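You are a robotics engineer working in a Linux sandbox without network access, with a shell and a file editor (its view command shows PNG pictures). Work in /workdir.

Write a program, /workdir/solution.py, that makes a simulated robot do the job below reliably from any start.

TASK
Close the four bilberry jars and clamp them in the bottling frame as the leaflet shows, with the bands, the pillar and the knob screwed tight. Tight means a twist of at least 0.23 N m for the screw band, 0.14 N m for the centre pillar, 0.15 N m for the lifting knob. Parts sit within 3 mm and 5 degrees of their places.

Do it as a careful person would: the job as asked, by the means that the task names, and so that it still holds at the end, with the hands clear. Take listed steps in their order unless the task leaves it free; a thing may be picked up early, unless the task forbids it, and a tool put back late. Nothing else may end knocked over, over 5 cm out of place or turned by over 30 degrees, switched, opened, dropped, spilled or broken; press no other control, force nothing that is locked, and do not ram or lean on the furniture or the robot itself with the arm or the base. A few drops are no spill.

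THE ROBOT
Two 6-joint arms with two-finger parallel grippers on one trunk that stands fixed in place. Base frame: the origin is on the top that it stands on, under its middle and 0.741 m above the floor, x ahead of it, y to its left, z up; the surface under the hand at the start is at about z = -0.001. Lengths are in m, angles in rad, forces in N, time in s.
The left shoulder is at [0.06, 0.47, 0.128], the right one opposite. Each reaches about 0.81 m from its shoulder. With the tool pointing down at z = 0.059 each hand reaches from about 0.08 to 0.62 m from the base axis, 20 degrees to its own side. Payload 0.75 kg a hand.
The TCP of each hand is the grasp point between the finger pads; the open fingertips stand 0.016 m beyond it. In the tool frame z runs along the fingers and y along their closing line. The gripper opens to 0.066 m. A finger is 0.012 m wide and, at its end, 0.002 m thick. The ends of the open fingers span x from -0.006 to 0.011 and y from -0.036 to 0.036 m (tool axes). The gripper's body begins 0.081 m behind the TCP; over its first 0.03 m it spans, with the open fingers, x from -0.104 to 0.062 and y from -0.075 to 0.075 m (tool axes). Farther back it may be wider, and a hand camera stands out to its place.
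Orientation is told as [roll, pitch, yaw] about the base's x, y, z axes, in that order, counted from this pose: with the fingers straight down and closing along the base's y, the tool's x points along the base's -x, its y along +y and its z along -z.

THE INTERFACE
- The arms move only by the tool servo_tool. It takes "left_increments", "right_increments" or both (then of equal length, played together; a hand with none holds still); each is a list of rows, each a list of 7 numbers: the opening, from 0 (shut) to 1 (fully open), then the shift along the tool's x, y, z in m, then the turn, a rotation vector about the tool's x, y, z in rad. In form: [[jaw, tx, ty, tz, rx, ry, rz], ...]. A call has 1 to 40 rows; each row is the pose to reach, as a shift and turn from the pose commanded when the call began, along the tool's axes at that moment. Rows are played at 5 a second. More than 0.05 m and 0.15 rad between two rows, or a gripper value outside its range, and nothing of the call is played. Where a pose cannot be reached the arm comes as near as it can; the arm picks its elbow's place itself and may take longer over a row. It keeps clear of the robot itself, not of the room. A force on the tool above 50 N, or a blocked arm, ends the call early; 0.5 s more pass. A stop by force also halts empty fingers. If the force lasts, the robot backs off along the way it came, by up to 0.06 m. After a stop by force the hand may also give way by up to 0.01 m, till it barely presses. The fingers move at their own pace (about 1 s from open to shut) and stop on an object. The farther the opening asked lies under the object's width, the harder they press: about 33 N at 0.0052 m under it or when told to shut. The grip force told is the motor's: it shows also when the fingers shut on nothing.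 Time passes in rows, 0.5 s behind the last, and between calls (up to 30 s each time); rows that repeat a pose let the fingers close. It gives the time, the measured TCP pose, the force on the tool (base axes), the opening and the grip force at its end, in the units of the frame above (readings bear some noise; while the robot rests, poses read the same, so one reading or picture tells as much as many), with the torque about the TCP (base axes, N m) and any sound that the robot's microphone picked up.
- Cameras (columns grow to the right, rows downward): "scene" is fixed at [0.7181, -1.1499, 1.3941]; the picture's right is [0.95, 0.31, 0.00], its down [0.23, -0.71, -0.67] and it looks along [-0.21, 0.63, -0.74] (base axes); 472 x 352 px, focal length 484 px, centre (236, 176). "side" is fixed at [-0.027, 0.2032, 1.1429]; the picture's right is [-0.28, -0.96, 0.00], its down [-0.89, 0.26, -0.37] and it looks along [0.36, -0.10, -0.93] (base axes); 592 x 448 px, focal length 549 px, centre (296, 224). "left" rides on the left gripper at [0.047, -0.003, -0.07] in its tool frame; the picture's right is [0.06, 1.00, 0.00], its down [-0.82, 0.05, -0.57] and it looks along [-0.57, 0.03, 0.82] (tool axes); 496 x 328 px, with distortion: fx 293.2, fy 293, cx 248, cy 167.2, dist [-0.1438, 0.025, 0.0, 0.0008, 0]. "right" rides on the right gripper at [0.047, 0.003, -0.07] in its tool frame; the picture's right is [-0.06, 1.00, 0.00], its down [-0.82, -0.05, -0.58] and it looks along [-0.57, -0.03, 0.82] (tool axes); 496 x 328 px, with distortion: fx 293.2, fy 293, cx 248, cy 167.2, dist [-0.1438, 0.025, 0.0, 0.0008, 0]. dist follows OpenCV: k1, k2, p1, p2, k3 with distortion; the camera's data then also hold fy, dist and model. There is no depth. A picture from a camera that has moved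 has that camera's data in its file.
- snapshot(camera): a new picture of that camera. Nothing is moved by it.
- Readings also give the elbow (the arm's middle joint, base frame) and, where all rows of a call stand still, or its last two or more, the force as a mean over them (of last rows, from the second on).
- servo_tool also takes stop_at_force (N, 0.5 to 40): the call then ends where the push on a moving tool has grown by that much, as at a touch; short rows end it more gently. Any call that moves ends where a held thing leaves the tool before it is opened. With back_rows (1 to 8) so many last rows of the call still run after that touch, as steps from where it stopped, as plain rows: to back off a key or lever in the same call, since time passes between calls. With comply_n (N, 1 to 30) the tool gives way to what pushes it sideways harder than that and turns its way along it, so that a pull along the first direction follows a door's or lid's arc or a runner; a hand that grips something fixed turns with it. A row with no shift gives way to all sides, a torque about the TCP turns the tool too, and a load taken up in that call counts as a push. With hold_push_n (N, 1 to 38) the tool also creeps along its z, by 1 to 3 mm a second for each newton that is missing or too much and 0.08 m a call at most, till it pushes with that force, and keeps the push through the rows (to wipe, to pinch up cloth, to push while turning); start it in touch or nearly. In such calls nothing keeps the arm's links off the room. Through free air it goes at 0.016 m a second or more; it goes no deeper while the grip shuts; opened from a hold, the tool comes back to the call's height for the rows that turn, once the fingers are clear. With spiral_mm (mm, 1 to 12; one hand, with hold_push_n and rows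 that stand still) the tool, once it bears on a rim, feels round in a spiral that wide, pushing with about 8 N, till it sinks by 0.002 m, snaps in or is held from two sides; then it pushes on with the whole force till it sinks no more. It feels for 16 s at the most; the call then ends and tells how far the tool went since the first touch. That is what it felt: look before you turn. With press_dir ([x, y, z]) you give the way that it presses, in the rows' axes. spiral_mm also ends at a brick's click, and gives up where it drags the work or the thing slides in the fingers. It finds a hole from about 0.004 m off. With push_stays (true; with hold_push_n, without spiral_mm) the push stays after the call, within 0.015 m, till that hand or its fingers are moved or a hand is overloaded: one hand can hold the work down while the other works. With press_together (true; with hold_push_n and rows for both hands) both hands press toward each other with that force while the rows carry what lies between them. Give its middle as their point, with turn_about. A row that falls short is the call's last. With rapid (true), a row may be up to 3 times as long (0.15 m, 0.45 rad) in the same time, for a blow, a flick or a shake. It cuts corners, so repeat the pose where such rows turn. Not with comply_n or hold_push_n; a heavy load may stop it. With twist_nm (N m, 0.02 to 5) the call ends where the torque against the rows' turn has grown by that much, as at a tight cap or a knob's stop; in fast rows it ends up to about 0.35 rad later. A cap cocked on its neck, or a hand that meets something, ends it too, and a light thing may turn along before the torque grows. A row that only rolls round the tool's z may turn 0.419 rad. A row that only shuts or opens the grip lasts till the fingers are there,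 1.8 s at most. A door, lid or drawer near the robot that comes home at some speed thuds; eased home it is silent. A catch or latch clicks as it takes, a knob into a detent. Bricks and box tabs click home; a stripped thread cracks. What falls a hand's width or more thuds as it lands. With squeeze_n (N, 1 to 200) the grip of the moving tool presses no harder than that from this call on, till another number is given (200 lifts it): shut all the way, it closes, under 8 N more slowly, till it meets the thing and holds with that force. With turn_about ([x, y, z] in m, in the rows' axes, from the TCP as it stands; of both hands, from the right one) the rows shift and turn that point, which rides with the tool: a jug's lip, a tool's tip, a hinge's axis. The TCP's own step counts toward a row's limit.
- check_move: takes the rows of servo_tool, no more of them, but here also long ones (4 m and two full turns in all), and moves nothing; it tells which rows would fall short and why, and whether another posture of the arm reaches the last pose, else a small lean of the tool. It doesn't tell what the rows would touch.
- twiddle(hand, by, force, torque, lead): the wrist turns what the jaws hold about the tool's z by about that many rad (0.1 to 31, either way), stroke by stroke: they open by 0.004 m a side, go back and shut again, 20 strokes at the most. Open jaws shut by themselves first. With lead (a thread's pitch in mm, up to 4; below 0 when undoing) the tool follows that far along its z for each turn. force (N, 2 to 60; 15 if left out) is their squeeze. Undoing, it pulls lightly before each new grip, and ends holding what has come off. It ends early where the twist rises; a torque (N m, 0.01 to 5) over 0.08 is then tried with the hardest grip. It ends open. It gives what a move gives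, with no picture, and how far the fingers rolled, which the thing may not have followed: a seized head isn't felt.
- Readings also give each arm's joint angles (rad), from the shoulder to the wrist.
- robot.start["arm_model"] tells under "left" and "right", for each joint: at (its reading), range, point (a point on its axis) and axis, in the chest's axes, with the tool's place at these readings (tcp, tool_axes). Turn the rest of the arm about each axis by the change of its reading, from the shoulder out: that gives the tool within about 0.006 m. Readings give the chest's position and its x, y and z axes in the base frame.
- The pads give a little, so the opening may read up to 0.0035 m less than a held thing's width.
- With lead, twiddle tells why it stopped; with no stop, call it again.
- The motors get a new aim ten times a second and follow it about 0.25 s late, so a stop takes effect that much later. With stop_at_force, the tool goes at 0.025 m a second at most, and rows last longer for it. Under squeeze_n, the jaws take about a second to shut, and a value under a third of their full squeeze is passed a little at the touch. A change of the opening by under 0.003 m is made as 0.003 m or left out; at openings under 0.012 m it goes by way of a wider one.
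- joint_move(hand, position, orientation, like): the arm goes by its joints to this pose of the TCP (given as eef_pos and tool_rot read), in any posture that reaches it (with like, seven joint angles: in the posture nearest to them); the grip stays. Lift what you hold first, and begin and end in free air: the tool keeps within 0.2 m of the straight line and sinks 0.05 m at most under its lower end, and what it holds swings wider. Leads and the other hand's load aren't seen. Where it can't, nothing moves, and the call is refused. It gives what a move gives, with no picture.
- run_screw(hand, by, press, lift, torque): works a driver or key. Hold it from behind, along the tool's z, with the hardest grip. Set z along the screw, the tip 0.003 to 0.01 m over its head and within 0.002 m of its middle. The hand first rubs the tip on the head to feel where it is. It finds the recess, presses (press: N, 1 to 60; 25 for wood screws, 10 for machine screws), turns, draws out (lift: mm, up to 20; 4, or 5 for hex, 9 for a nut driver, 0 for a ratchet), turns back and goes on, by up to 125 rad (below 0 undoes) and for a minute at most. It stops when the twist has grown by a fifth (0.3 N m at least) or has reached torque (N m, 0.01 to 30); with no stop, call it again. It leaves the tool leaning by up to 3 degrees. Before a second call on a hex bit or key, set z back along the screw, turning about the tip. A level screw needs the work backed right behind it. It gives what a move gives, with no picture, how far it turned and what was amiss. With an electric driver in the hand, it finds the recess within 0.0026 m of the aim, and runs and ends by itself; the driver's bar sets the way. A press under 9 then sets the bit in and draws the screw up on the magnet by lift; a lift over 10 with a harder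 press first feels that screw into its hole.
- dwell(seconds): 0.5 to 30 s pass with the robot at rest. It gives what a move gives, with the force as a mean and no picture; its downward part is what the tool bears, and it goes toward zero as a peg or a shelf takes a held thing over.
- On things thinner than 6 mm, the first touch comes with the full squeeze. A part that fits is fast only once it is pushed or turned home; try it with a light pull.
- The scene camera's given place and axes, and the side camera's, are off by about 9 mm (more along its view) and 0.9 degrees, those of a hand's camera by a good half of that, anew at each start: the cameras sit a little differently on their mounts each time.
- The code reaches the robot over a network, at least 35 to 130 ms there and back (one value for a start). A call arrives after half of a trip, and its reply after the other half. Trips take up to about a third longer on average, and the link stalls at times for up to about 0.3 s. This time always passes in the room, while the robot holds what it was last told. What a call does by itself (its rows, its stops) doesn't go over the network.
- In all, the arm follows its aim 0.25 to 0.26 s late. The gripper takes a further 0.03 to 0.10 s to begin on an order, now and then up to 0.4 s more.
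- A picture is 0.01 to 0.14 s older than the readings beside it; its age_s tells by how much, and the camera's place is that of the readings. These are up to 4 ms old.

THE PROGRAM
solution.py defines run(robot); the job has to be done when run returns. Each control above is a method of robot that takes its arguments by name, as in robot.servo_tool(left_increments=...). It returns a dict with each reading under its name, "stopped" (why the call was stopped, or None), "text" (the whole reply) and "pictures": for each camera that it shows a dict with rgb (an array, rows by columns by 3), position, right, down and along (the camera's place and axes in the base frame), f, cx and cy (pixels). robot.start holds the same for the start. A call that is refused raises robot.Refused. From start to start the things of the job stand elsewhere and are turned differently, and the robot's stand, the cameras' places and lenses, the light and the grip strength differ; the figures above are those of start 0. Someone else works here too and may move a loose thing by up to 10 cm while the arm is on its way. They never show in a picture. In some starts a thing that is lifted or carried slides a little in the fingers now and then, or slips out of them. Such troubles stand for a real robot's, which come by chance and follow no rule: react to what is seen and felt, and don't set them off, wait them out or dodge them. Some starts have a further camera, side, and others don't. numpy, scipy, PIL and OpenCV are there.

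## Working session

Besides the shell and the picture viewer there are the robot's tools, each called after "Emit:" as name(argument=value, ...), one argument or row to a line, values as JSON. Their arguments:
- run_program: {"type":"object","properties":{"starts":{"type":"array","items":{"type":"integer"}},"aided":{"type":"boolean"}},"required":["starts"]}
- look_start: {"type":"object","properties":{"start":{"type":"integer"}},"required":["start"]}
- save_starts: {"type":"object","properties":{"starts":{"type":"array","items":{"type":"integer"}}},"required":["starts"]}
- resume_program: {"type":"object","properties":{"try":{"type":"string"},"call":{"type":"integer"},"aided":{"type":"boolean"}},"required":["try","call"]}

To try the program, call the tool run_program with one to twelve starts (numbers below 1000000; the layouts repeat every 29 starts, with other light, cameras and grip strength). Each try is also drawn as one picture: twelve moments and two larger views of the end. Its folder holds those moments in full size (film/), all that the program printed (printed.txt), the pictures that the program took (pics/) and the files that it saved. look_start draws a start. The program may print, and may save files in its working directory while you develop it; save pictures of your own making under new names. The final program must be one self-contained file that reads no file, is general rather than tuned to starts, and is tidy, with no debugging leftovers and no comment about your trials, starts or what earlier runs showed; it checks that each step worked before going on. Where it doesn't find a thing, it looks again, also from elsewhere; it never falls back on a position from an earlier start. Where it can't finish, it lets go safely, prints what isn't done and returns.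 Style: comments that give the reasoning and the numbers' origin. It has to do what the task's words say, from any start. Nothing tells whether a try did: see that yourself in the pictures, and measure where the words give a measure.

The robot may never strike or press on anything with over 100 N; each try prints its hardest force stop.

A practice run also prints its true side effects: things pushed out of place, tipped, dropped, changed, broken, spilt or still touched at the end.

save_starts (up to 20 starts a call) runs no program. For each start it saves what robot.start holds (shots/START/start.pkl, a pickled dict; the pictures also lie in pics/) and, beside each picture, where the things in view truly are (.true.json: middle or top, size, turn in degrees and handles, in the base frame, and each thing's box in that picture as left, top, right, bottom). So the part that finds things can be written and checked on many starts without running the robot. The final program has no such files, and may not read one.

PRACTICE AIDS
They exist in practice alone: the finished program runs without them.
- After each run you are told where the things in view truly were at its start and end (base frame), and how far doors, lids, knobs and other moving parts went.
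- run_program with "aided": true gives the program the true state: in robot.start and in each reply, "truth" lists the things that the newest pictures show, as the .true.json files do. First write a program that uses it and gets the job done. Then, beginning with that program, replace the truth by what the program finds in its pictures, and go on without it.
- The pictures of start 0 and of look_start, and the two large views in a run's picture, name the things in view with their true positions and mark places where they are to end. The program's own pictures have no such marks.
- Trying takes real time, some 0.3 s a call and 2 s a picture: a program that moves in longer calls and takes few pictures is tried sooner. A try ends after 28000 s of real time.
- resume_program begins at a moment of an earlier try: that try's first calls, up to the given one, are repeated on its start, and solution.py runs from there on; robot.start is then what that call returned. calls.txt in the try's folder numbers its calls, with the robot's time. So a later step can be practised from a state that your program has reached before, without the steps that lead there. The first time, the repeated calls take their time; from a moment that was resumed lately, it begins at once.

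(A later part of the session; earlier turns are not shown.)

```bash
cd /workdir && cat src/c_shapes.py src/d_view.py
```

```text
# ----------------------------------------------------------------------------------------
# The parts' shapes
# ----------------------------------------------------------------------------------------

MM = 0.001
NEAR, FAR, WHOLE = 1, -1, 0  # the half of a rim that shows as an edge, seen from the camera


def circle(radius, count=40):
    """Points of an outline (mm) and their outward normals."""
    normals = about_z(np.arange(count) * 2 * np.pi / count)[:, :2, 0]
    return radius * normals, normals


def flats(half, length, count, sides=4, middle=(0, 0)):
    """The same for the straight stretches of a regular polygon."""
    turns = about_z(np.arange(sides) * 2 * np.pi / sides)[:, None, :2]
    points = half * turns[..., 0] + np.linspace(-0.5, 0.5, count)[:, None] * length * turns[..., 1]
    return points.reshape(-1, 2) + middle, np.repeat(turns[:, 0, :, 0], count, 0)


def rounded_square(half, corner):
    points, normals = circle(corner)
    return points + (half - corner) * np.sign(normals.round(6)), normals


class Shape:
    """A kind of part, told in mm from the middle of its top face.

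    `rims` are (outline, depth under the top, visible half); `walls` are (outline, from depth,
    to depth) and give the two upright edges of the silhouette. As an obstacle it is a prism
    of this `width` and `height` with rounded corners; a stud may stand `above` it.
    """

    def __init__(self, name, width, height, rims=(), walls=(), sides=0, corner=None, above=0):
        self.name, self.rims, self.walls, self.sides = name, rims, walls, sides
        self.width, self.height, self.above = width * MM, height * MM, above * MM
        self.corner = corner * MM if corner else self.width / 2

    def edges(self, eye):
        """Points on the edges that show from `eye`, and the edges' directions there."""
        points, tangents = [], []
        for (outline, normals), depth, half in self.rims:
            facing = (unit(eye[:2] / MM - outline) * normals).sum(1)
            shown = (facing * half > 0.1) | (half == WHOLE)
            points.append(np.column_stack([outline, np.full(len(outline), -depth)])[shown])
            tangents.append(np.cross(UP, np.pad(normals, [(0, 0), (0, 1)]))[shown])
        for (outline, _), upper, lower in self.walls:
            if norm(eye[:2] / MM) > 1.3 * norm(outline).max():
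                aside = wrap(bearing(eye[:2] / MM - outline) - bearing(eye))
                for corner in outline[[aside.argmin(), aside.argmax()]]:
                    depths = np.arange(upper + 2, lower - 1, 4)
                    points.append(np.column_stack([np.tile(corner, (len(depths), 1)), -depths]))
                    tangents.append(np.tile(UP, (len(depths), 1)))
        return np.vstack(points) * MM, np.vstack(tangents)


# The sizes are read off close pictures of the parts.
POCKETS = [(x, y) for x in (-56, 56) for y in (-56, 56)]
FRAME = Shape("bottling frame", 200, 32, sides=4, corner=2,
              rims=[(flats(100, 190, 32), 0, WHOLE), (flats(100, 170, 8), 28, NEAR)]
              + [(flats(26.6, 46, 8, middle=pocket), 0.3, WHOLE) for pocket in POCKETS])
JAR = Shape("jar", 52, 81, sides=4, corner=11.5,
            rims=[(circle(16.8), 0.5, WHOLE), (circle(22.3), 4, FAR), (circle(16.6), 11.7, FAR),
                  (circle(24.3), 16.4, NEAR), (flats(26, 26, 8), 79, NEAR), (flats(22.8, 30, 8), 76.3, NEAR),
                  (flats(25.8, 28, 6), 26, FAR)],
            walls=[(rounded_square(26, 11.5), 28, 76), (rounded_square(22.7, 6.5), 28, 76)])
RING = Shape("sealing ring", 47, 4,
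             rims=[(circle(23.25), 0, FAR), (circle(23.15), 3.4, NEAR), (circle(19.35), 0.2, WHOLE)])
DISC = Shape("glass disc", 46, 12, rims=[(circle(22.8), 0.4, FAR), (circle(22.65), 5.3, NEAR)])
BAND = Shape("screw band", 53, 20, rims=[(circle(25.4), 0.2, FAR), (circle(17.55), 0, WHOLE)],
             walls=[(circle(25.75), 0, 20)])
PILLAR = Shape("centre pillar", 22, 62, sides=6, above=33,
               rims=[(flats(11.1, 8, 4, 6), 0, WHOLE), (flats(11.1, 8, 4, 6), 62, NEAR), (circle(3.3, 12), -33, FAR)],
               walls=[(flats(11.1, 12.8, 2, 6), 0, 62), (circle(3.5), -30, -2)])
PLATE = Shape("keeper plate", 176, 22,
              rims=[(circle(13.8), 0.3, WHOLE), (circle(4.1, 16), 0, WHOLE), (circle(88, 80), 19, WHOLE)])
KNOB = Shape("lifting knob", 38, 25,
             rims=[(circle(18.6), 0.7, FAR), (circle(18.3), 15.4, NEAR), (circle(17.6), 0, NEAR)],
             walls=[(circle(18.8), 1, 16)])
SPOT = Shape("seat", 1, 1)  # a pocket's floor, or the foot of the frame's stud
RACK = Shape("ring rack", 96, 12)  # the stretch of the rack's board round one peg


class Thing:
    """A part with its pose: the middle of its top face, and its axes."""

    def __init__(self, shape, top, axes=np.eye(3)):
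        self.shape, self.top, self.axes = shape, np.array(top, float), axes

    def moved(self, twist):
        return Thing(self.shape, self.top + twist[:3], rotation(twist[3:]) @ self.axes)

    def at(self, points):
        return self.top + np.asarray(points) @ self.axes.T

    def inside(self, other):
        """Another thing as told from this one."""
        return Thing(other.shape, (other.top - self.top) @ self.axes, self.axes.T @ other.axes)

    def outside(self, other):
        """The reverse of `inside`."""
        return Thing(other.shape, self.at(other.top), self.axes @ other.axes)

    def become(self, other):
        self.top, self.axes = other.top, other.axes

    def gap(self, points):
        """How far points lie beside it, seen from above."""
        straight = self.shape.width / 2 - self.shape.corner
        local = abs((points - self.top)[..., :2] @ self.axes[:2, :2]) - straight
        return norm(np.maximum(local, 0)) + np.minimum(local.max(-1), 0) - self.shape.corner

    def hides(self, points, eye, margin=MM):
        """Whether the lines of sight to these points pass through it."""
        sight, offset = eye - points, (self.top - points)[..., :2]
        heights = self.top[2] + np.array([-self.shape.height, self.shape.above])
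        first, last = (np.clip((z - points[..., 2]) / sight[..., 2], 0, 1) for z in heights)
        nearest = np.clip((offset * sight[..., :2]).sum(-1) / (norm(sight[..., :2]) ** 2 + 1e-9), first, last)
        return (last > first) & (self.gap(points + nearest[..., None] * sight) < margin)


# ----------------------------------------------------------------------------------------
# Measuring in a picture
# ----------------------------------------------------------------------------------------

# The corners of a finger's outline as its camera sees it: tool axes, y from the pad outward.
FINGER = np.array([[15, 15.4, -15], [9, 0.3, 16.8], [-1, -0.1, 15.9], [-18.1, 4.75, -30]]) * MM
EDGE_NOISE = 0.3  # pixels


def sample(image, pixels):
    """The image at fractional pixels, which come as an array of rows."""
    return cv2.remap(image, np.ascontiguousarray(pixels, np.float32), None, cv2.INTER_LINEAR,
                     borderMode=cv2.BORDER_REPLICATE)


class Fingers:
    """The two fingers as a shape that can be looked for, to tell where the camera sits."""

    def __init__(self, width):
        self.outlines = np.array([(FINGER + [0, width / 2, 0]) * [1, side, 1] for side in (1, -1)])

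    def edges(self, _eye):
        sides = np.diff(self.outlines, axis=1)[:, :, None]
        points = self.outlines[:, :-1, None] + np.linspace(0.12, 0.88, 12)[:, None] * sides
        return points.reshape(-1, 3), unit(np.broadcast_to(sides, points.shape).reshape(-1, 3))


class View:
    """A picture of a hand camera, with what its arm read at that moment."""

    def __init__(self, arm, picture):
        self.arm, self.angles, self.read_pose, self.width = arm, arm.angles, arm.read_pose, arm.width
        # The lens data count from a pixel's corner, arrays from its middle.
        self.lens = np.array([[picture["f"], 0, picture["cx"] - 0.5],
                              [0, picture.get("fy", picture["f"]), picture["cy"] - 0.5], [0, 0, 1]])
        self.distortion = np.array(picture.get("dist", np.zeros(5)), float)
        self.image = cv2.GaussianBlur(np.asarray(picture["rgb"], np.float32), (0, 0), 0.7)
        slopes = [cv2.Sobel(self.image, cv2.CV_32F, *order, scale=1 / 8) for order in ((1, 0), (0, 1))]
        squares = (slopes[0] + 1j * slopes[1]) ** 2
        power = abs(squares).sum(2)
        # Twice the angle of each edge's normal, as a vector whose length is 1 on the crest of a
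        # clear edge and falls to 0 beside it and in the grain, which the median power measures.
        doubled = squares.sum(2) / (cv2.dilate(power, np.ones((3, 3))) + 6 * np.median(power))
        self.grooves = np.dstack([doubled.real, doubled.imag]).astype(np.float32)
        self.wobble = np.zeros(6)  # what the calibration leaves of this one pose's error
        self.update()

    def update(self):
        tcp, tool = self.arm.true_pose(self.angles, self.read_pose)
        self.tcp, self.tool = tcp + self.wobble[:3], rotation(self.wobble[3:]) @ tool
        shift, turn = self.arm.mount()
        self.eye, self.axes = self.tcp + self.tool @ shift, self.tool @ turn

    def project(self, points):
        local = (points - self.eye) @ self.axes
        x, y = np.moveaxis(np.clip(local[..., :2] / np.maximum(local[..., 2:], 1e-3), -1.6, 1.6), -1, 0)
        k1, k2, p1, p2, k3 = self.distortion
        r2 = x * x + y * y
        radial = 1 + r2 * (k1 + r2 * (k2 + r2 * k3)) + 2 * (p1 * y + p2 * x)
        return np.stack([x * radial + p2 * r2, y * radial + p1 * r2], -1) * np.diag(self.lens)[:2] + self.lens[:2, 2]

    def rays(self, pixels):
        """Lines of sight in the camera's axes."""
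        flat = cv2.undistortPointsIter(pixels.reshape(-1, 1, 2), self.lens, self.distortion, None, None,
                                       (cv2.TERM_CRITERIA_COUNT, 20, 0))
        return unit(np.column_stack([flat[:, 0], np.ones(len(flat))]))

    def shows(self, points, others=()):
        """Whether points lie in the picture, and neither behind a finger nor behind `others`."""
        pixels = self.project(points)
        shown = ((pixels > 3) & (pixels < np.array(self.image.shape[1::-1]) - 4)).all(-1)
        local, eye = (points - self.tcp) @ self.tool, self.arm.mount()[0]
        sight = unit(local - eye)
        for side, outline in zip((1, -1), Fingers(self.width).outlines - eye):
            outward = side * unit(np.cross(outline[:-1], outline[1:]))
            shown &= (sight @ outward.T > 0.012).any(-1) | (side * local[..., 1] < self.width / 2 - MM)
        for other in others:
            shown &= ~other.hides(points, self.eye)
        return shown

    def normals(self, points, tangents):
        """The pixels of edge points, and the edges' normals in the picture."""
        pixels = self.project(points)
        return pixels, unit(self.project(points + 1e-4 * tangents) - pixels)[..., ::-1] * [1, -1]

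    def edges_near(self, pixels, normals, window):
        """For each point the best edge on its normal within `window` pixels, and its clearness."""
        steps = np.arange(-window - 1, window + 1.1, 0.5)
        line, along = pixels[:, None] + steps[:, None] * normals[:, None], normals[:, None, ::-1] * [1, -1]
        colours = np.mean([sample(self.image, line + k * along) for k in (-1.2, 0, 1.2)], 0)
        slope = norm(colours[:, 2:] - colours[:, :-2])
        before, here, after = slope[:, :-2], slope[:, 1:-1], slope[:, 2:]
        clear = np.maximum(agreement(sample(self.grooves, line[:, 2:-2]), normals[:, None]), 0)
        clear *= (here >= before) & (here > after)
        pick = np.arange(len(line)), (clear * here**0.3 * np.exp(-(steps[2:-2] / window) ** 2)).argmax(1)
        summit = 0.25 * (before - after)[pick] / np.minimum((before - 2 * here + after)[pick], -1e-6)
        return pixels + (steps[2:-2][pick[1]] + np.clip(summit, -0.5, 0.5))[:, None] * normals, clear[pick]


def agreement(grooves, normals):
    """1 on a clear edge with this normal, -1 on one across it, 0 on a plain."""
    x, y = np.moveaxis(normals, -1, 0)
    return grooves[..., 0] * (x * x - y * y) + grooves[..., 1] * 2 * x * y


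class Sighting:
    """A shape fitted to the edges of one picture.

    `spread` tells how far the guess may be off: shifts and turns, along `axes`. The result is
    `thing`; `seen` is the share of its edges in view, `support` the share of those found.
    """

    def __init__(self, view, guess, spread, others=(), axes=np.eye(3)):
        self.view, self.guess, self.others = view, guess, others
        self.freedom = np.kron(np.eye(2), axes) * spread
        self.thing, self.support = guess, 0.0
        self.trace(guess)
        if len(self.points) > 15:
            self.settle(self.search())

    def trace(self, thing):
        points, tangents = thing.shape.edges((self.view.eye - thing.top) @ thing.axes)
        shown = self.view.shows(thing.at(points), self.others)
        self.points, self.tangents, self.seen = points[shown], tangents[shown], shown.mean()

    def search(self):
        """Breeds poses: the best of a random lot have offspring ever nearer to them."""
        view, guess, random = self.view, self.guess, np.random.default_rng(0)
        reach = norm(self.freedom[:3]).max() * view.lens[0, 0] / norm(guess.top - view.eye)
        lot = random.normal(size=(1200, 6))
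        lot[0] = 0
        for step in (0.45, 0.25, 0.12, 0.06, 0.02, 0):
            grooves = cv2.GaussianBlur(view.grooves, (0, 0), np.clip(reach * step / 4, 0.5, 4))
            twists, every = lot @ self.freedom.T, 1 + len(self.points) // 90
            turns = np.swapaxes(rotation(twists[:, 3:]) @ guess.axes, 1, 2)
            pixels, normals = view.normals(guess.top + twists[:, None, :3] + self.points[::every] @ turns,
                                           self.tangents[::every] @ turns)
            match = agreement(sample(grooves, pixels), normals).mean(1)
            best = lot[np.argsort(-match * np.exp(-0.01 * (lot**2).sum(1)))[:20]]
            lot = np.vstack([best, np.repeat(best, 20, 0) + step * random.normal(size=(400, 6))])
            # Round edges outvote the faint ones that tell a jar's turn, so that is tried anew.
            lot[20::3, 5] = random.normal(size=134)
        return best[0]

    def settle(self, state):
        """Least squares on the nearest edges, with ever less patience for strays."""
        for window in (4, 3, 2, 1.5, 1.5):
            self.thing = self.guess.moved(self.freedom @ state)
            self.trace(self.thing)
            if len(self.points) < 8:
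                return
            pixels, normals = self.view.normals(self.thing.at(self.points), self.tangents @ self.thing.axes.T)
            found, self.clear = self.view.edges_near(pixels, normals, window)
            # Each edge is kept as the plane through it and the camera.
            self.planes = unit(np.cross(self.view.rays(found), self.view.rays(found + normals[:, ::-1] * [1, -1])))
            for _ in range(3):
                misses, slopes, weights = self.equations(self.thing, window / 4)
                slopes = slopes @ self.freedom
                state = state - np.linalg.solve((slopes.T * weights) @ slopes + np.eye(6),
                                                (slopes.T * weights) @ misses + state)
                self.thing = self.guess.moved(self.freedom @ state)
        self.support = np.mean((abs(misses) < 0.9) & (self.clear > 0.25))

    def equations(self, thing, patience):
        """How far each edge is missed (pixels), how that changes as the thing moves, and weights."""
        offsets, planes = self.points @ thing.axes.T, self.planes @ self.view.axes.T
        sight = thing.top + offsets - self.view.eye
        planes = planes * (self.view.lens[0, 0] / norm(sight))[:, None]
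        misses = (planes * sight).sum(1)
        # Neighbouring points err alike, so four of them count as one.
        weights = self.clear / (1 + (misses / patience) ** 2) / (4 * EDGE_NOISE**2)
        return misses, np.hstack([planes, np.cross(offsets, planes)]), weights
```

```bash
cd /workdir && cat src/e_calib.py src/f_find.py
```

```text
# ----------------------------------------------------------------------------------------
# Calibrating the arms
# ----------------------------------------------------------------------------------------


class Calibration:
    """Adjusts the arms' errors, the table's height and the places of things that were seen
    from several poses, until all sightings agree (a bundle adjustment)."""

    # How large each unknown is expected to be. The tool is told to be off by 2 to 6 degrees
    # in all, a hand camera by about 5 mm and half a degree, the table by up to 1 cm.
    ARM = np.array([0.02, 0.01, 0.01, 0.05, 0.035, 0.035] + [0.004] * 3 + [0.008] * 3 + [0.007] * 6)
    WOBBLE = np.array([0.0003] * 3 + [0.001] * 3)
    TABLE = 0.01

    def __init__(self, arms):
        self.arms, self.table = arms, 0.0
        self.evidence = []  # pairs of a sighting and the thing that it shows; None for fingers

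    def add_fingers(self, view):
        sighting = Sighting(view, Thing(Fingers(view.width), view.tcp, view.tool), self.ARM[12:])
        if sighting.support > 0.6:
            self.evidence.append((sighting, None))

    def solve(self, patiences=(30, 10, 3, 1, 1)):
        views = list(dict.fromkeys(sighting.view for sighting, _ in self.evidence))
        things = list(dict.fromkeys(thing for _, thing in self.evidence if thing))
        sizes = [[self.TABLE]] + [self.ARM] * len(self.arms) + [self.WOBBLE] * len(views)
        sizes += [[0.05, 0.05, 0, 0, 0, 0.1 * bool(thing.shape.sides)] for thing in things]
        scale = np.concatenate(sizes)
        slots = dict(zip([self, *self.arms, *views, *things],
                         np.split(np.arange(len(scale)), np.cumsum([len(size) for size in sizes]))))
        for patience in patiences:
            state = np.concatenate([[self.table], *(arm.errors for arm in self.arms),
                                    *(view.wobble for view in views), np.zeros(6 * len(things))]) / (scale + 1e-12)
            stiffness = np.ones(len(scale))
            for view in views:  # a view that fits badly may stray, and so pulls little
                stiffness[slots[view]] = 1 / (1 + (state[slots[view]] ** 2).sum() / (30 * patience))
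            matrix, pull = np.diag(stiffness), stiffness * state
            for sighting, thing in self.evidence:
                used, motions = self.motions(sighting.view, thing, slots)
                shown = thing or Thing(None, sighting.view.tcp, sighting.view.tool)
                misses, slopes, weights = sighting.equations(shown, patience)
                slopes = slopes @ motions * scale[used]
                matrix[np.ix_(used, used)] += (slopes.T * weights) @ slopes
                pull[used] += (slopes.T * weights) @ misses
            step = -np.linalg.solve(matrix, pull) * scale
            self.table += step[0]
            for arm in self.arms:
                arm.errors = arm.errors + step[slots[arm]]
            for view in views:
                view.wobble = view.wobble + step[slots[view]]
                view.update()
            for thing in things:
                moved = thing.moved(step[slots[thing]])
                thing.top, thing.axes = moved.top + step[0] * UP, moved.axes

    def motions(self, view, thing, slots):
        """The unknowns that bear on a sighting, and how each moves the thing against the camera."""
        top = thing.top if thing else view.tcp
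        mount = -carried(top - view.eye) @ np.kron(np.eye(2), view.tool)
        if not thing:
            return slots[view.arm][12:], mount
        tool, foot = -carried(top - view.tcp), -carried(top - view.arm.links.shoulder)
        joints = tool @ view.arm.links.jacobian(view.angles)
        return (np.concatenate([slots[self], slots[view.arm], slots[view], slots[thing]]),
                np.hstack([np.eye(6)[:, 2:3], joints, foot, mount, tool, np.eye(6)]))


# ----------------------------------------------------------------------------------------
# Finding things on the table
# ----------------------------------------------------------------------------------------

CELL = 0.004
# Maps of the table cover what the two arms can reach.
GRID = np.stack(np.meshgrid(np.arange(-0.25, 0.85, CELL), np.arange(-0.85, 0.95, CELL), [0.0], indexing="ij"), -1)[:, :, 0]


def ramp(value, low, high):
    return np.clip((value - low) / (high - low), 0, 1)


def mean_within(values, inner, outer):
    """The mean of a map over a ring round each cell."""
    span = np.arange(-int(outer / CELL) - 1, int(outer / CELL) + 2) * CELL
    radius = np.hypot(span, span[:, None])
    kernel = ramp(radius, outer + CELL / 2, outer - CELL / 2) * ramp(radius, inner - CELL, inner)
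    return cv2.filter2D(values, -1, kernel / kernel.sum())


def tints(image):
    """Red and blue against green, as logarithms, which shade and exposure hardly change."""
    levels = np.log(image + 8)
    return levels[..., 0] - levels[..., 1], levels[..., 2] - levels[..., 1]


class Colours:
    """How much each pixel of a view looks like the table or like each kind of part, 0 to 1.

    The table is the one large surface that lacks red. The limits for the parts lie between
    their own tints (red, blue): berries (0.3, 0.25), rubber (0.5, -0.2), brass (0.2, -0.7),
    and those of the things beside them: wood (0.17, -0.17), steel and paper (0.05, 0).
    """

    def __init__(self, view, table_tint):
        red, blue = tints(view.image)
        table_red, table_blue = table_tint
        self.table = ramp(red, 0.25 * table_red, 0.6 * table_red) * ramp(abs(blue - table_blue), 0.25, 0.15)
        # Pale and dark things stand out best in red, against the table's own level near by.
        level = np.log(view.image[..., 0] + 8)
        ground = cv2.blur(level * self.table, (91, 91)) / (cv2.blur(self.table, (91, 91)) + 1e-6)
        grey = ramp(red, 0.3, 0.2) * ramp(blue, -0.35, -0.2)
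        steel = ramp(level - ground, 0.1, 0.35) * grey * (1 - self.table)
        self.like = {
            FRAME: steel, PLATE: steel, PILLAR: steel,
            JAR: ramp(np.minimum(red, blue + 0.05), 0.08, 0.22),
            RING: ramp(red, 0.22, 0.4) * ramp(blue, 0.1, 0) * ramp(red + blue, -0.2, 0),
            DISC: ramp(level - ground, 0.08, 0.3) * ramp(red, 0.06, -0.04) * grey,
            BAND: ramp(blue, -0.2, -0.4) * ramp(red + blue, -0.05, -0.25),
            KNOB: ramp(level - red - ground + table_red, -0.15, -0.45) * grey * (1 - self.table) * ramp(blue, 0.35, 0.2),
        }


# The radii (mm) between which a part's top shows its colour, and how deep under the top.
FACES = {FRAME: (0, 100, 0), JAR: (0, 14, 6), RING: (19, 24, 0), DISC: (0, 21, 0), BAND: (17, 26, 3),
         PILLAR: (0, 9, 0), PLATE: (0, 85, 19), KNOB: (0, 17, 3)}


def table_tint(views):
    """The table's tint in one camera: the middle one among all pixels that lack red."""
    red, blue = tints(np.array([view.image[::8, ::8] for view in views]))
    lacking = red < 0.6 * np.percentile(red, 5)
    return np.median(red[lacking]), np.median(blue[lacking])


def candidates(shape, height, views, count):
    """The places where, over all views, a part's colour shows on its face and not round it."""
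    inner, outer, depth = np.array(FACES[shape]) * MM
    points = GRID + (height - depth) * UP
    total, weights = np.zeros((2, *GRID.shape[:2])), 0.0
    for view in views:
        weight = view.shows(points) / (1 + (norm(points - view.eye) / 0.5) ** 4)
        pixels = view.project(points)
        total += weight * [sample(view.colours.like[shape], pixels), sample(view.colours.table, pixels)]
        weights = weights + weight
    colour, table = total / (weights + 0.05)
    score = mean_within(colour, inner, outer) - mean_within(colour, 1.2 * outer + 0.008, 1.5 * outer + 0.012)
    score *= ramp(mean_within(table, outer, outer + 0.06), 0.03, 0.15)
    peaks = (score == ndimage.maximum_filter(score, int(2 * outer / CELL) + 1)) & (score > 0.08)
    order = np.argsort(-score[peaks])[:count]
    return [(Thing(shape, place + height * UP), value) for place, value in zip(GRID[peaks][order], score[peaks][order])]
```

```bash
cd /workdir && cat src/g_scene.py src/h_plan.py
```

```text
PARTS = {JAR: 4, RING: 4, DISC: 4, BAND: 4, PILLAR: 1, PLATE: 1, KNOB: 1}
PEG_TOP = 0.0275  # of a ring on its peg, over the table


def standing(shift, turn=0.0, rise=MM):
    """The spread of a guess for a thing that stands upright."""
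    return np.array([shift, shift, rise, 0, 0, turn])


def coloured_share(view, thing):
    """How much of a part's top shows its colour."""
    inner, outer, depth = FACES[thing.shape]
    outline = circle((inner + outer) / 2)[0]
    points = thing.at(np.column_stack([outline, np.full(len(outline), -depth)]) * MM)
    shown = view.shows(points)
    return sample(view.colours.like[thing.shape], view.project(points)[None])[0] @ shown / max(shown.sum(), 1)


class Scene:
    """What is known of the table: the frame, the parts and the room that is free."""

    def __init__(self, arms):
        self.calibration = Calibration(arms)
        self.frame, self.loose, self.fitted, self.rack = None, [], [], []
        self.room = None

    @property
    def table(self):
        return self.calibration.table

    def things(self, but=()):
        return [thing for thing in [self.frame] + self.loose + self.fitted + self.rack if thing and thing not in but]

    def tall(self, but=()):
        return [thing for thing in self.things(but) if thing.shape in (JAR, PILLAR)]

    def calibrate(self, views):
        """Calibrates one arm on its fingers and on the frame. Tells whether that was found."""
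        calibration = self.calibration
        for view in views[1::4]:
            calibration.add_fingers(view)
        self.adjust(views)
        # An uncalibrated camera is up to 6 degrees off, and so some 4 cm at the frame.
        spread = [0.012, 0.012, 0.015, 0.035, 0.035, 0.5]
        for guess, _ in candidates(FRAME, self.table + FRAME.height, views, 3):
            deck = guess.at(FRAME.edges(UP)[0])
            for view in sorted(views, key=lambda view: -view.shows(deck).mean())[:4]:
                first = Sighting(view, guess, spread)
                if first.support > 0.7 and first.seen > 0.5:
                    self.take_frame(first.thing, views)
                    return True
        return False

    def take_frame(self, seen, views):
        if not self.frame:
            self.frame = Thing(FRAME, [*seen.top[:2], self.table + FRAME.height], about_z(yaw_of(seen.axes)))
        # Both arms have to call the same side of the square its front.
        turn = yaw_of(self.frame.axes) - yaw_of(seen.axes)
        guess = Thing(FRAME, seen.top, about_z(turn - wrap(turn, np.pi / 2) + yaw_of(seen.axes)))
        left = list(views)
        for spread in ([0.015] * 3 + [0.035] * 3, [0.004] * 3 + [0.01] * 3):
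            for sighting in [Sighting(view, guess, spread) for view in left]:
                if sighting.support > 0.7 and sighting.seen > 0.3:
                    self.calibration.evidence.append((sighting, self.frame))
                    left.remove(sighting.view)
            self.adjust(views)
            guess = self.frame

    def follow_frame(self, view, others=()):
        """Takes the frame, and all on it, to be where this view shows it."""
        level = Thing(FRAME, [*self.frame.top[:2], self.table + FRAME.height], about_z(yaw_of(self.frame.axes)))
        sighting = Sighting(view, level, [0.002, 0.002, 0.001, 0.003, 0.003, 0.01], [*self.tall(), *others])
        show('frame', sighting)
        if sighting.support > 0.6:
            for thing in self.fitted:
                thing.become(sighting.thing.outside(self.frame.inside(thing)))
            self.frame.become(sighting.thing)
        return sighting.support > 0.6

    def adjust(self, views):
        self.calibration.solve()
        for view in views:
            view.update()

    def confirm(self, guess, views):
        """Fits a guess in the nearest views. Returns its merit, the thing and the good sightings."""
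        others, turns = self.tall(), bool(guess.shape.sides)
        near = sorted((view for view in views if view.shows(guess.top, others)),
                      key=lambda view: norm(view.eye - guess.top))[:5]
        rough = [Sighting(view, guess, standing(0.004, 0.5 * turns), others) for view in near[:3]]
        best = max(rough, key=lambda sighting: sighting.support * min(sighting.seen, 0.8), default=None)
        if not best or best.support < 0.55:
            return 0.0, guess, []
        thing = Thing(guess.shape, [*best.thing.top[:2], guess.top[2]], best.thing.axes)
        sightings = [Sighting(view, thing, standing(0.002, 0.06 * turns), others) for view in near]
        # A drawing or a lid at another height shows at another place in each view.
        merits = [s.support * ramp(norm(s.thing.top - thing.top) / norm(s.view.eye - thing.top), 0.025, 0.012)
                  for s in sightings]
        seen = np.array([s.seen for s in sightings])
        return merits @ seen / (seen.sum() + 0.15), thing, [s for s, m in zip(sightings, merits) if m * s.seen > 0.45]

    def find(self, shape, views, count):
        """Adds the likeliest parts of a kind that are not known yet; returns their sightings."""
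        found = []
        for height in [shape.height] + [PEG_TOP] * (shape is RING):
            for guess, colour in candidates(shape, self.table + height, views, 12):
                if self.vacant(guess) and colour > 0.2:
                    merit, thing, sightings = self.confirm(guess, views)
                    if merit > 0.55:
                        found.append((merit + 0.3 * colour, thing, sightings))
        evidence = []
        for _, thing, sightings in sorted(found, key=lambda entry: -entry[0]):
            if count and self.vacant(thing):
                self.loose.append(thing)
                evidence += [(sighting, thing) for sighting in sightings]
                count -= 1
        return evidence

    def vacant(self, guess):
        return all(thing.gap(guess.top) > 0.005 for thing in self.things(but=self.rack))

    def map_room(self, views):
        """Maps the distance to whatever else stands there: all that is neither table nor a part."""
        table, other = np.zeros((2, *GRID.shape[:2]), bool)
        points = GRID + self.table * UP
        for view in views:
            shown = view.shows(points)
            bare = sample(cv2.erode(view.colours.table, np.ones((3, 3))), view.project(points)) > 0.5
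            table |= shown & bare
            strange = shown & ~bare
            strange[strange] = ~np.any([thing.hides(points[strange], view.eye, 0.01) for thing in self.things()], 0)
            other |= strange
        for thing in self.things():
            table |= thing.gap(points) < 0
        other = ndimage.binary_opening(other & ~table, iterations=2)
        # What no view shows goes with whichever of the two lies nearer.
        taken = ndimage.distance_transform_edt(~other) < ndimage.distance_transform_edt(~table)
        self.room = (ndimage.distance_transform_edt(~taken) - ndimage.distance_transform_edt(taken)) * CELL


# ----------------------------------------------------------------------------------------
# Planning grips and ways
# ----------------------------------------------------------------------------------------

# How deep under a part's top the pads touch it, how far the fingertips reach beyond that, its
# width there, the squeeze, where its axis lies in the tool's x and y, how wide the fingers gape.
Grip = namedtuple("Grip", "touch beyond width squeeze x y gape", defaults=(0.0, 0.0, OPEN))
GRIPS = {JAR: Grip(0.037, 0, 0.052, 30, 0.002), RING: Grip(0.002, 0.002, 0.004, 15, 0.003, -0.0213, 0.016),
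         DISC: Grip(0.0025, 0.002, 0.045, 15, 0.003), BAND: Grip(0.008, 0.005, 0.052, 20),
         PILLAR: Grip(0.008, 0.008, 0.022, 30), PLATE: Grip(0.008, 0.007, 0.0276, 33, 0.002),
         KNOB: Grip(0.007, 0.005, 0.038, 20)}
# A ring on its peg can only be taken across. A squeeze would fold it, so it is cradled: the
# fingertips stand closer together than the pads behind them.
CRADLE = Grip(0.002, 0.011, 0.0452, 200, 0.003, 0, 0.055)
PADS = np.array([0.003, 0, TIP])  # midway between the fingertips, in the tool frame
# Points on the open hand: the fingers' tips, middles and roots, the camera, the body's underside.
HAND = np.array([(x, side * y, z) for side in (1, -1)
                 for xs, y, z in [((-6, 11), 36, 16), ((-14, 15), 49, -15), ((-22, 22), 62, -48), ((47, 60), 20, -68)]
                 for x in xs]
                + [(x, y, -81) for x in np.linspace(-104, 62, 7) for y in np.linspace(-75, 75, 6)]) * MM
CRUISE = 0.21  # the TCP's height on long ways: a carried jar then clears the others by 4 cm
YAWS = np.arange(24) * np.pi / 12
LEANS = np.arange(9) * 0.1

Leg = namedtuple("Leg", "cost arm grip take put target")  # take and put are the tool's axes


def grip_place(part, grip, axes):
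    """The TCP's place for gripping a part with these tool axes."""
    return part.top - grip.touch * part.axes[:, 2] - axes @ [grip.x, grip.y, TIP - grip.beyond]


def crowding(scene, tcp, axes, but=()):
    """A cost for each pose that grows as the hand comes nearer than 25 mm to anything."""
    points = tcp[..., None, :] + HAND @ np.swapaxes(axes, -1, -2)
    cells = np.moveaxis((points - GRID[0, 0])[..., :2] / CELL, -1, 0)
    # The leaflet's stand, the one tall thing near the work, leans back by a quarter.
    gaps = [ndimage.map_coordinates(scene.room, cells, order=1, mode="nearest") + 0.25 * points[..., 2],
            norm(points[..., :2]) - POST - 0.02]
    gaps += [np.maximum(thing.gap(points), points[..., 2] - thing.top[2] - thing.shape.above)
             for thing in scene.things(but)]
    return ((np.clip(0.025 - np.min(gaps, -1), 0, 0.04) / 0.012) ** 4).sum(0)


def grip_costs(scene, arm, part, grip, axes, but, rise=0.01):
    """How awkward it is to hold a part at its place with each of these axes, and to lift it."""
    tcp = grip_place(part, grip, axes)
    lifted, high = tcp + (rise + 0.04) * UP, tcp + (scene.table + CRUISE - tcp[..., 2:]) * UP
    possible = (arm.reaches(tcp, axes) & arm.reaches(arm.within_reach(high, axes), axes)
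                & (norm(arm.within_reach(tcp + rise * UP, axes) - tcp - rise * UP) < 1e-6))
    angles = arm.angles_for(tcp, axes)
    but = but + [thing for thing in scene.things() if thing.gap(part.top) < 0]
    cost = (crowding(scene, tcp, axes, but) + norm(arm.within_reach(lifted, axes, 0.5) - lifted) / 0.01
            + (np.arccos(-axes[..., 2, 2].clip(-1, 1)) / 0.3) ** 2 + (angles[..., 3] / 0.4) ** 2 + (angles[..., 5] / 2.2) ** 2
            + (0.7 / np.maximum(angles[..., 2], 0.1)) ** 4)
    return np.where(possible, cost, np.inf)


def grip_axes(part, by_flats=True):
    """The tool axes to choose from, by lean and yaw. What has flat sides is taken by two of them."""
    sides = part.shape.sides if by_flats else 0
    yaws = yaw_of(part.axes) + np.pi / 2 + np.arange(sides) * 2 * np.pi / sides if sides else YAWS
    return tool_axes(yaws, LEANS[:, None])


def best_leg(scene, arms, part, grip, target):
    """The easiest way to carry a part to a target. It stays level, so the tool keeps its lean."""
    takes, puts = grip_axes(part), grip_axes(target, part.shape is JAR)
    rise, legs = 0.035 if part.shape in (JAR, PLATE) else 0.02, []
    for arm in arms:
        costs = (grip_costs(scene, arm, part, grip, takes, [part])[:, :, None]
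                 + grip_costs(scene, arm, target, grip, puts, [part], rise)[:, None, :])
        lean, take, put = np.unravel_index(costs.argmin(), costs.shape)
        legs.append(Leg(costs.min(), arm, grip, takes[lean, take], puts[lean, put], target))
    return min(legs, key=lambda leg: leg.cost)


def free_spots(scene, part):
    """Places on the bare table, near the frame, where a part could be laid down."""
    points = GRID[::6, ::6] + (scene.table + part.shape.height) * UP
    gaps = np.min([scene.room[::6, ::6]] + [thing.gap(points) for thing in scene.things([part])], 0)
    points = points[gaps > part.shape.width / 2 + 0.022]
    return [Thing(part.shape, point) for point in sorted(points, key=lambda point: norm((point - scene.frame.top) * [0.6, 1, 0]))[:40]]


def route(scene, arm, tcp, axes):
    """Up, round the shoulder and down; where something is in the way, nearer to the shoulder."""
    def raised(place, tool):
        return arm.within_reach(place + max(scene.table + CRUISE - place[2], 0) * UP, tool), tool

    def tucked(place, tool, radius):
        offset = (place - arm.links.shoulder) * [1, 1, 0]
        return place - unit(offset) * max(norm(offset) - radius, 0), tool

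    def upright(place, tool, start, end):
        heights = np.linspace(start, end, int(abs(end - start) / 0.025) + 2)[1:]
        return [(arm.within_reach(np.array([*place[:2], height]), tool), tool) for height in heights]

    first, last = raised(arm.tcp, arm.axes), raised(tcp, axes)
    ways = []
    for radius in (1, 0.45, 0.38, 0.3, 0.22):
        stops = [first, tucked(*first, radius), tucked(*last, radius), last] if radius < 1 else [first, last]
        way = [(arm.within_reach(*pose), pose[1]) for pair in itertools.pairwise(stops) for pose in arm.arc(*pair)]
        places, tools = (np.array(column) for column in zip(*way))
        ways.append((crowding(scene, places, tools).max() + 100 * (~arm.reaches(places, tools)).any() - radius, way))
    return (upright(arm.tcp, arm.axes, arm.tcp[2], first[0][2]) + min(ways, key=lambda entry: entry[0])[1]
            + upright(tcp, axes, last[0][2], tcp[2]))
```

```bash
cd /workdir && cat src/i_job.py x/e6.py x/dev.py x/r.py; cat mk.sh lg lo
```

```text
# ----------------------------------------------------------------------------------------
# The job
# ----------------------------------------------------------------------------------------

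# Poses as Arm.polar_pose takes them. The first looks sweep the table; the last five go round
# the frame with the wrist turned ever farther, which tells the joints' offsets apart.
PARKED = (0.0, 0.2, 0.3, -0.1)
SWEEP = [(inward, 0.2, 0.3, -0.15) for inward in (-0.7, -0.2, 0.3, 0.8, 1.3, 1.85)]
ROUND = [(1.15, 0.38, 0.26, 0, 1.0), (1.0, 0.42, 0.26, 0, 0.2), (0.9, 0.42, 0.26, 0.1, -0.6),
         (0.9, 0.42, 0.26, 0, -1.4), (1.0, 0.42, 0.24, -0.1, -2.3)]


class Job:
    def __init__(self, robot):
        self.robot = robot
        self.arms = [Arm(robot, "left"), Arm(robot, "right")]
        self.scene = Scene(self.arms)
        self.tints = {}
        self.busy = None  # the arm that is not parked

    def look(self, arm):
        reply = self.robot.snapshot(camera=arm.name)
        return View(arm, reply["pictures"][arm.name])

    def travel(self, arm, tcp, axes):
        if self.busy not in (arm, None):
            self.park()
        self.busy = arm
        if not arm.command_known and arm.tcp[2] > 0.12:
            arm.fix_command()
        if self.scene.room is None:
            return arm.go(arm.arc((arm.tcp, arm.axes), (tcp, axes)))
        return arm.go(route(self.scene, arm, tcp, axes))

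    def park(self):
        if self.busy:
            self.travel(self.busy, *self.busy.polar_pose(*PARKED))
        self.busy = None

    def survey(self):
        scene, views = self.scene, []
        self.busy = self.arms[1]
        for arm in self.arms:
            own = []
            for pose in SWEEP + ROUND:
                self.travel(arm, *arm.polar_pose(*pose))
                own.append(self.look(arm))
            self.tints[arm] = table_tint(own)
            for view in own:
                view.colours = Colours(view, self.tints[arm])
            if not scene.calibrate(own):
                raise Trouble("the bottling frame was not found")
            views += own
        scene.adjust(views)
        for shape, count in PARTS.items():
            scene.calibration.evidence += scene.find(shape, views, count)
            scene.adjust(views)
        scene.rack = [Thing(RACK, [*ring.top[:2], scene.table + RACK.height]) for ring in scene.loose if ring.shape is RING]
        scene.map_room(views)
        scene.calibration.evidence = []

    def approach(self, arm, tcp, axes):
        """Level to above a pose, then down to it."""
        over = arm.within_reach(np.array([*tcp[:2], arm.tcp[2]]), axes), axes
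        return arm.go(between((arm.tcp, arm.axes), over, 0.025, 0.13) + between(over, (tcp, axes), 0.012, 0.13))

    def locate(self, arm, part, spread):
        seen = Sighting(self.look(arm), part, standing(spread, 0.05 * bool(part.shape.sides)), self.scene.tall([part]))
        show('take', seen)
        if seen.support < 0.5:
            raise Trouble("lost")
        part.become(seen.thing)

    def take(self, arm, part, grip, axes):
        scene = self.scene
        arm.opening = OPEN
        tcp, sight = grip_place(part, grip._replace(y=0), axes), axes @ (PADS - arm.mount()[0])
        self.travel(arm, tcp + sight * max(scene.table + 0.135 - tcp[2], 0.05) / sight[2], axes)
        self.locate(arm, part, 0.005)
        arm.opening = grip.gape
        self.approach(arm, grip_place(part, grip, axes) + (grip.touch + grip.beyond + 0.012) * UP, axes)
        self.locate(arm, part, 0.002)
        tcp = grip_place(part, grip, axes)
        aim = tcp + axes @ PADS
        log('  at', (arm.tool.at(PADS) - aim) @ axes * 1e3)
        arm.creep(tcp + 0.007 * UP, axes, PADS, 0.008)
        arm.centre(PADS, aim, 0.0008)
        log('  at', (arm.tool.at(PADS) - aim) @ axes * 1e3)
        arm.lower(PADS, aim[2])
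        log('  down', (arm.tool.at(PADS) - aim) @ axes * 1e3, arm.force)
        arm.poise()
        arm.set_fingers(grip.width if grip is CRADLE else 0, grip.squeeze)
        log('  shut', (arm.tool.at(PADS) - aim) @ axes * 1e3, arm.force, arm.width, arm.grip)
        if abs(arm.width - grip.width) > 0.003:
            raise Trouble('width')
        arm.held = arm.tool.inside(part)
        arm.held.top[1] = grip.y
        scene.loose.remove(part)
        stopped = arm.go([(arm.within_reach(arm.tcp + height * MM * UP, axes), arm.axes)
                          for height in (1, 3, 6, 9, 12, 18, 26, 36, 50)])
        if stopped:
            arm.fix_command()
        log('  lifted', (arm.tcp - tcp) @ axes * 1e3, arm.force, arm.width, arm.grip)


# rise of the top over the one below, depth of entry
FIT={JAR:(.081,.025),RING:(.001,.003),DISC:(.005,.007),BAND:(.002,.018),PILLAR:(.062,.014),PLATE:(.022,.033),KNOB:(.025,.010)}
MOUTH=Shape('jar',52,81,rims=JAR.rims[:4])
def seat_of(below,shape): return Thing(shape,below.top+FIT[shape][0]*UP,about_z(yaw_of(below.axes)))
def put(job,leg,below=None,release=True):
    S=job.scene; a=leg.arm; sh=a.held.shape; g=leg.grip; entry=FIT[sh][1] if below else 0; Y=about_z(yaw_of(leg.put)); T=leg.target
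    p=grip_place(T,g,leg.put)+(entry+.03)*UP-Y[:,0]*(.07+.06*norm(leg.put[:2,2]))
    if sh in (BAND,PILLAR,KNOB,PLATE): p-=(.03+.04*(sh is PLATE))*Y[:,0]+.005*UP
    if not below: p=grip_place(T,g,leg.put)+.04*UP
    st=job.travel(a,p,leg.put)
    v=job.look(a); in_hand('carried',a,sh)
    s=Sighting(v,a.tool.outside(a.held),[.002,.0005,.001,.005,.04,.005] if sh not in (RING,DISC) else [.002,.0005,.003,.08,.12,0],axes=v.tool); show('held',s); a.held=a.tool.inside(s.thing)
    if s.support<.5: raise Trouble('slip')
    if below:
        S.follow_frame(v,[s.thing])
        if below.shape.rims:
            q=Sighting(v,Thing(MOUTH,below.top) if below.shape is JAR else below,standing(.001),[s.thing]*(sh is not RING)); show('target',q); below.top=q.thing.top
        T=seat_of(below,sh)
    for share in (1,.5,0):
        R=leg.put; R=rotation(share*(g is not CRADLE)*np.cross((R@a.held.axes)[:,2],UP))@R
        if sh is JAR: R=about_z(wrap(yaw_of(S.frame.axes)-yaw_of(R@a.held.axes),np.pi/2))@R
        if a.reaches(T.top+(entry+.01)*UP-R@a.held.top,R): break
    hook=np.zeros(3)
    if sh is RING and below: R=rotation(.05*Y[:,0])@R; hook=-.0015*Y[:,1]
    def pose(rise): return T.top+hook+rise*UP-R@a.held.top,R
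    foot=a.held.at([0,0,-sh.height]); aim=T.at([0,0,-sh.height])
    def where(txt):
        h=a.tool.outside(a.held); d=a.tool.at(foot)-aim; log('  ',txt,d@Y*1e3,'tilt',(h.axes[:2,2]*1e3).round(),'F',(a.force@Y).round(),a.width,a.grip); return d[2]
    rest=0
    if sh in (RING,DISC):
        tips=-(R@(np.array([[-.001,0,TIP],[.009,0,TIP]])-foot).T)[2].min()   # tips under the foot
        rest=max(0,tips+(entry+.0005*(sh is DISC))); entry=max(entry,rest); log('   rest',rest*1e3)
    job.approach(a,*pose(entry+.014)); where('near')
    a.creep(*pose(entry+.009),foot,.004); a.centre(foot,aim+hook+entry*UP,.0005 if below else .005); z=where('centred')
    a.lower(foot,aim[2]+rest-.001); z=where('down')
    for r in (.004,.006,.008):
        if z>max(entry-.0025,rest+.002): a.stir(foot,T.top,r,16,True); a.lower(foot,aim[2]+rest-.001); z=where('stir')
    if hook.any(): a.sway(foot,np.linspace(0,aim-hook*.8-a.tool.at(foot),5)+np.outer([0,1,-1,.5,0],.001*Y[:,0]),True); where('hooked')
    if not release: return T,pose,where
    a.poise()
    a.set_fingers(min(a.width+(.012 if sh is RING else .008),OPEN)); where('open')
    a.line(a.within_reach(a.tcp+(g.touch+g.beyond+.012)*UP,a.axes),a.axes); a.opening=OPEN;  a.line(a.within_reach(a.tcp+.015*UP-.025*Y[:,0]+g.y*Y[:,1],a.axes),a.axes)
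    v=job.look(a); s=Sighting(v,T,[.0015,.0015,.002,.04,.04,.02] if below else standing(.004),S.tall() if sh is JAR else []); show('set',s)
    t=true(sh.name,T.top); log('   RESULT' if below else '   LAID',(np.array(t['centre'])-(true('bilberry jar',T.top)['centre'] if below else T.top))@Y*1e3,t['tilt'],t['foot_top_z'])
    (S.fitted if below else S.loose).append(s.thing); return s.thing
def lean(R): return np.arccos(np.clip(-R[2,2],-1,1))
def stage(job,sh,tops,release=True):
    S=job.scene; todo=list(range(len(tops))); G=GRIPS[sh]
    while todo:
        P=[t for t in S.loose if t.shape is sh]
        if not P: break
        L=[[best_leg(S,job.arms,p,G,seat_of(tops[g],sh)) for g in todo] for p in P]
        pm=min(itertools.permutations(range(len(todo)),len(P)),key=lambda pm:sum(min(L[i][j].cost,1e3) for i,j in enumerate(pm)))
        i,j=(max if sh is JAR else min)(enumerate(pm),key=lambda e:L[e[0]][e[1]].cost); leg=L[i][j]; part=P[i]
        try:
            if sh is RING:
                l1,leg=min(((best_leg(S,job.arms,part,CRADLE,sp),best_leg(S,job.arms,sp,G,leg.target)) for sp in free_spots(S,part)),key=lambda ls:ls[0].cost+2*ls[1].cost)
                log('===== lay',l1.arm.name,'lean',lean(l1.take),'cost',l1.cost,l1.target.top)
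                job.take(l1.arm,part,CRADLE,l1.take); part=put(job,l1)
            log('=====',sh.name,leg.arm.name,'lean',lean(leg.take),'cost',leg.cost)
            job.take(leg.arm,part,G,leg.take); tops[todo[j]]=put(job,leg,tops[todo[j]]); todo.pop(j)
        except Trouble as e:
            log('TROUBLE',e)
            if part in S.loose: S.loose.remove(part)
        save(job)

ROLL=np.eye(6)[5]
def roll(a,to,step=.4,**kw):
    c=a.links.solve(*a.command); by=to-a.angles[5]; return a.play([a.links.pose(c+s*ROLL) for s in np.linspace(0,by,int(abs(by)/step)+2)[1:]],**kw)
def tq(a): return -a.moment@a.read_pose[1][:,2]
def tl(a,T,txt=''):
    t=true(T.shape.name,T.top); f=true('bottling frame',T.top)
    log(txt,'R %.2f tq %.2f'%(a.angles[5],tq(a)),(a.tcp-T.top)*1e3,a.force.round(),a.width,a.grip,'|',t['yaw'],t['tilt'],t['foot_top_z'],t['centre'][:2],'| fr',f['yaw'],f['centre'][:2])
def screw(job,a,T,goal):
    g=GRIPS[T.shape]; wide=min(g.width+.012,OPEN); job.look(a); tl(a,T,'on'); a.poise()
    for k in range(8):
        st=roll(a,2.6,.1,twist_nm=.12); tl(a,T,'stroke')
        a.set_fingers(wide); tl(a,T,'open')
        if st: a.fix_command()
        roll(a,-2.6); a.set_fingers(0,20)
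        if st:
            for i in range(10):
                roll(a,a.angles[5]+.02); tl(a,T,'  tight')
                if tq(a)>goal: break
            if tq(a)>goal: break
    a.set_fingers(wide); tl(a,T,'end'); a.line(a.tcp+.06*UP,a.axes)
# ---- dev logging ----
import pickle as _pk, os as _os, traceback as _tb
np.set_printoptions(precision=2,suppress=True,linewidth=200)
_LOG=open('log.txt','w'); _R=[None]; _N=[0]
def log(*a):
    print('%3d'%(_R[0].n if _R[0] else 0),*['%.4g'%x if isinstance(x,(float,np.floating)) else x for x in a],file=_LOG); _LOG.flush()
def show(txt,s):
    _os.makedirs('seen',exist_ok=True); v=s.view; t=s.thing; _N[0]+=1
    log('SEE',_N[0],txt,t.shape.name,'sup %.2f seen %.2f'%(s.support,s.seen),'d',(t.top-s.guess.top)@v.tool*1e3,rotation_vector(t.axes@s.guess.axes.T)@v.tool*1e3)
    P=v.project(t.at(s.points)); ok=np.ones(len(P),bool)
    if hasattr(s,'planes') and len(s.planes)==len(P): ok=(abs(s.equations(t,1)[0])<.9)&(s.clear>.25)
    im=cv2.resize(np.clip(v.image[...,::-1],0,255).astype('u1'),None,fx=2,fy=2,interpolation=cv2.INTER_CUBIC)
    for p,o in zip(P,ok): cv2.circle(im,tuple(int(x) for x in np.round(16*(2*p+.5))),20,(0,255,0) if o else (0,0,255),-1,cv2.LINE_AA,4)
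    cv2.imwrite('seen/%03d.jpg'%_N[0],im[::-1,::-1])
    with open('seen/all.pkl','ab') as f: _pk.dump(dict(i=_N[0],call=_R[0].n,txt=txt,arm=v.arm.name,errors=v.arm.errors,angles=v.angles,read_pose=v.read_pose,width=v.width,shape=t.shape.name,top=t.top,axes=t.axes,gtop=s.guess.top,gaxes=s.guess.axes,support=s.support,seen=s.seen,others=[(o.shape.name,o.top,o.axes) for o in s.others]),f)
def truth(txt='',near=None,r=.03):
    for t in _R[0].last.get('truth') or []:
        if near is None or norm(np.array(t['centre'][:2])-near[:2])<r: log('   TRUE',txt,t['name'],t['centre'],t['foot_top_z'],'yaw',t['yaw'],'tilt',t['tilt'],t['size'])
class Rec:
    def __init__(s,robot):
        s._r=robot; s.start=robot.start; s.Refused=robot.Refused; s.f=open('calls.pkl','wb'); s.n=0; s.last=robot.start; _pk.dump(('start',{},robot.start),s.f); _R[0]=s
    def __getattr__(s,k):
        def f(**kw):
            s.n+=1
            try: r=getattr(s._r,k)(**kw)
            except s.Refused as e:
                _pk.dump((k,kw,{'refused':str(e)}),s.f); s.f.flush(); log('REFUSED',k,e); raise
            _pk.dump((k,kw,r),s.f); s.f.flush(); s.last=r
            ex=[l for l in r['text'].split('\n') if not l.startswith(('left_','right_','chest','time','taken','truth')) and 'joints allow' not in l and 'stops so far' not in l]
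            if ex or r['stopped']: log('   [%s]'%k,' '.join(ex).replace('; the commanded pose is now the measured one',''),'| STOP' if r['stopped'] else '')
            return r
        return f
_SHAPES={s.name:s for s in (FRAME,JAR,RING,DISC,BAND,PILLAR,PLATE,KNOB,RACK,SPOT)}
class _P(_pk.Pickler):
    def persistent_id(s,o):
        if isinstance(o,Rec): return 'robot'
        if isinstance(o,Shape): return o.name
        if isinstance(o,type) and globals().get(o.__name__) is o: return 'class '+o.__name__
class _U(_pk.Unpickler):
    def persistent_load(s,p): return _R[0] if p=='robot' else globals()[p[6:]] if p.startswith('class ') else _SHAPES[p]
def save(job):
    with open('job%d.pkl'%_R[0].n,'wb') as f: _P(f).dump(job)
    log('SAVED')
def restore(robot,run,call):
    Rec(robot).n=call
    return _U(open('/workdir/runs/%s/job%d.pkl'%(run,call),'rb')).load()
def resume(robot,*states):
    Rec(robot); best=None
    for run,call in states:
        job=_U(open('/workdir/runs/%s/job%d.pkl'%(run,call),'rb')).load()
        d=sum(norm(a.angles-a.links.angles(robot.start[a.name+'_joint angles'])) for a in job.arms)
        if not best or d<best[0]: best=(d,job,run,call)
    _R[0].n=best[3]; log('RESUMED',best[2],best[0]); return best[1],best[2]
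def true(name,near):
    T=[t for t in _R[0].last.get('truth') or [] if t['name']==name]
    return min(T,key=lambda t:norm(np.array(t['centre'])-near)) if T else dict(centre=[0,0,0],tilt=-1,yaw=0,foot_top_z=[0,0])
def in_hand(txt,a,sh):
    t=true(sh.name,a.tcp); log('   HAND',txt,(np.array(t['centre'])-a.tcp)@a.axes*1e3,'tilt',t['tilt'],'lean %.0f'%np.degrees(np.arccos(np.clip(-a.axes[2,2],-1,1))),'w',a.width,a.grip)
JARS=[('011_start0',111),('011_start1',109),('011_start26',113)]
def run(robot):
    job,name=resume(robot,('030_start1',371)); S=job.scene; below=Thing(SPOT,S.frame.top,S.frame.axes); S.fitted.append(below)
    for sh in (PILLAR,PLATE,KNOB):
        part=[p for p in S.loose if p.shape is sh][0]; leg=best_leg(S,job.arms,part,GRIPS[sh],seat_of(below,sh)); a=leg.arm
        log('=====',sh.name,a.name,lean(leg.take),leg.cost)
        if lean(leg.take)>.15 and sh is not PLATE:
            l1,leg=min(((best_leg(S,job.arms,part,GRIPS[sh],sp),best_leg(S,job.arms,sp,GRIPS[sh],leg.target)) for sp in free_spots(S,part)),key=lambda ls:ls[0].cost+2*ls[1].cost)
            job.take(l1.arm,part,l1.grip,l1.take); part=put(job,l1); a=leg.arm;  log('=====',a.name,lean(leg.take),leg.cost)
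        job.take(a,part,leg.grip,leg.take)
        if sh is PLATE: below=put(job,leg,below)
        else:
            T,pose,where=put(job,leg,below,False); job.T=T; save(job); screw(job,a,T,.26); below=T; S.fitted.append(T)
        job.below=below; save(job)
#!/bin/bash
cat src/*.py "$@" > solution.py; python3 -m py_compile solution.py; date
#!/bin/bash
# lg RUN [include-regex] [exclude-regex]
grep -E "${2:-.}" runs/$1*/log.txt -h | grep -vE "${3:-  at |SEE.*take}" | sed 's/  */ /g; s/\[ /[/g; s/ \]/]/g; s/sealing //; s/bottling //' | cut -c1-${W:-150}
#!/bin/bash
./lg $1 "=====|down|shut|hooked|RESULT|TROUB|lower|STOP|REFUS|$2" | awk '/lower/{printf "(%.0f>%.1f %.0fN) ",$3,$4,$5; next}{print}'
```

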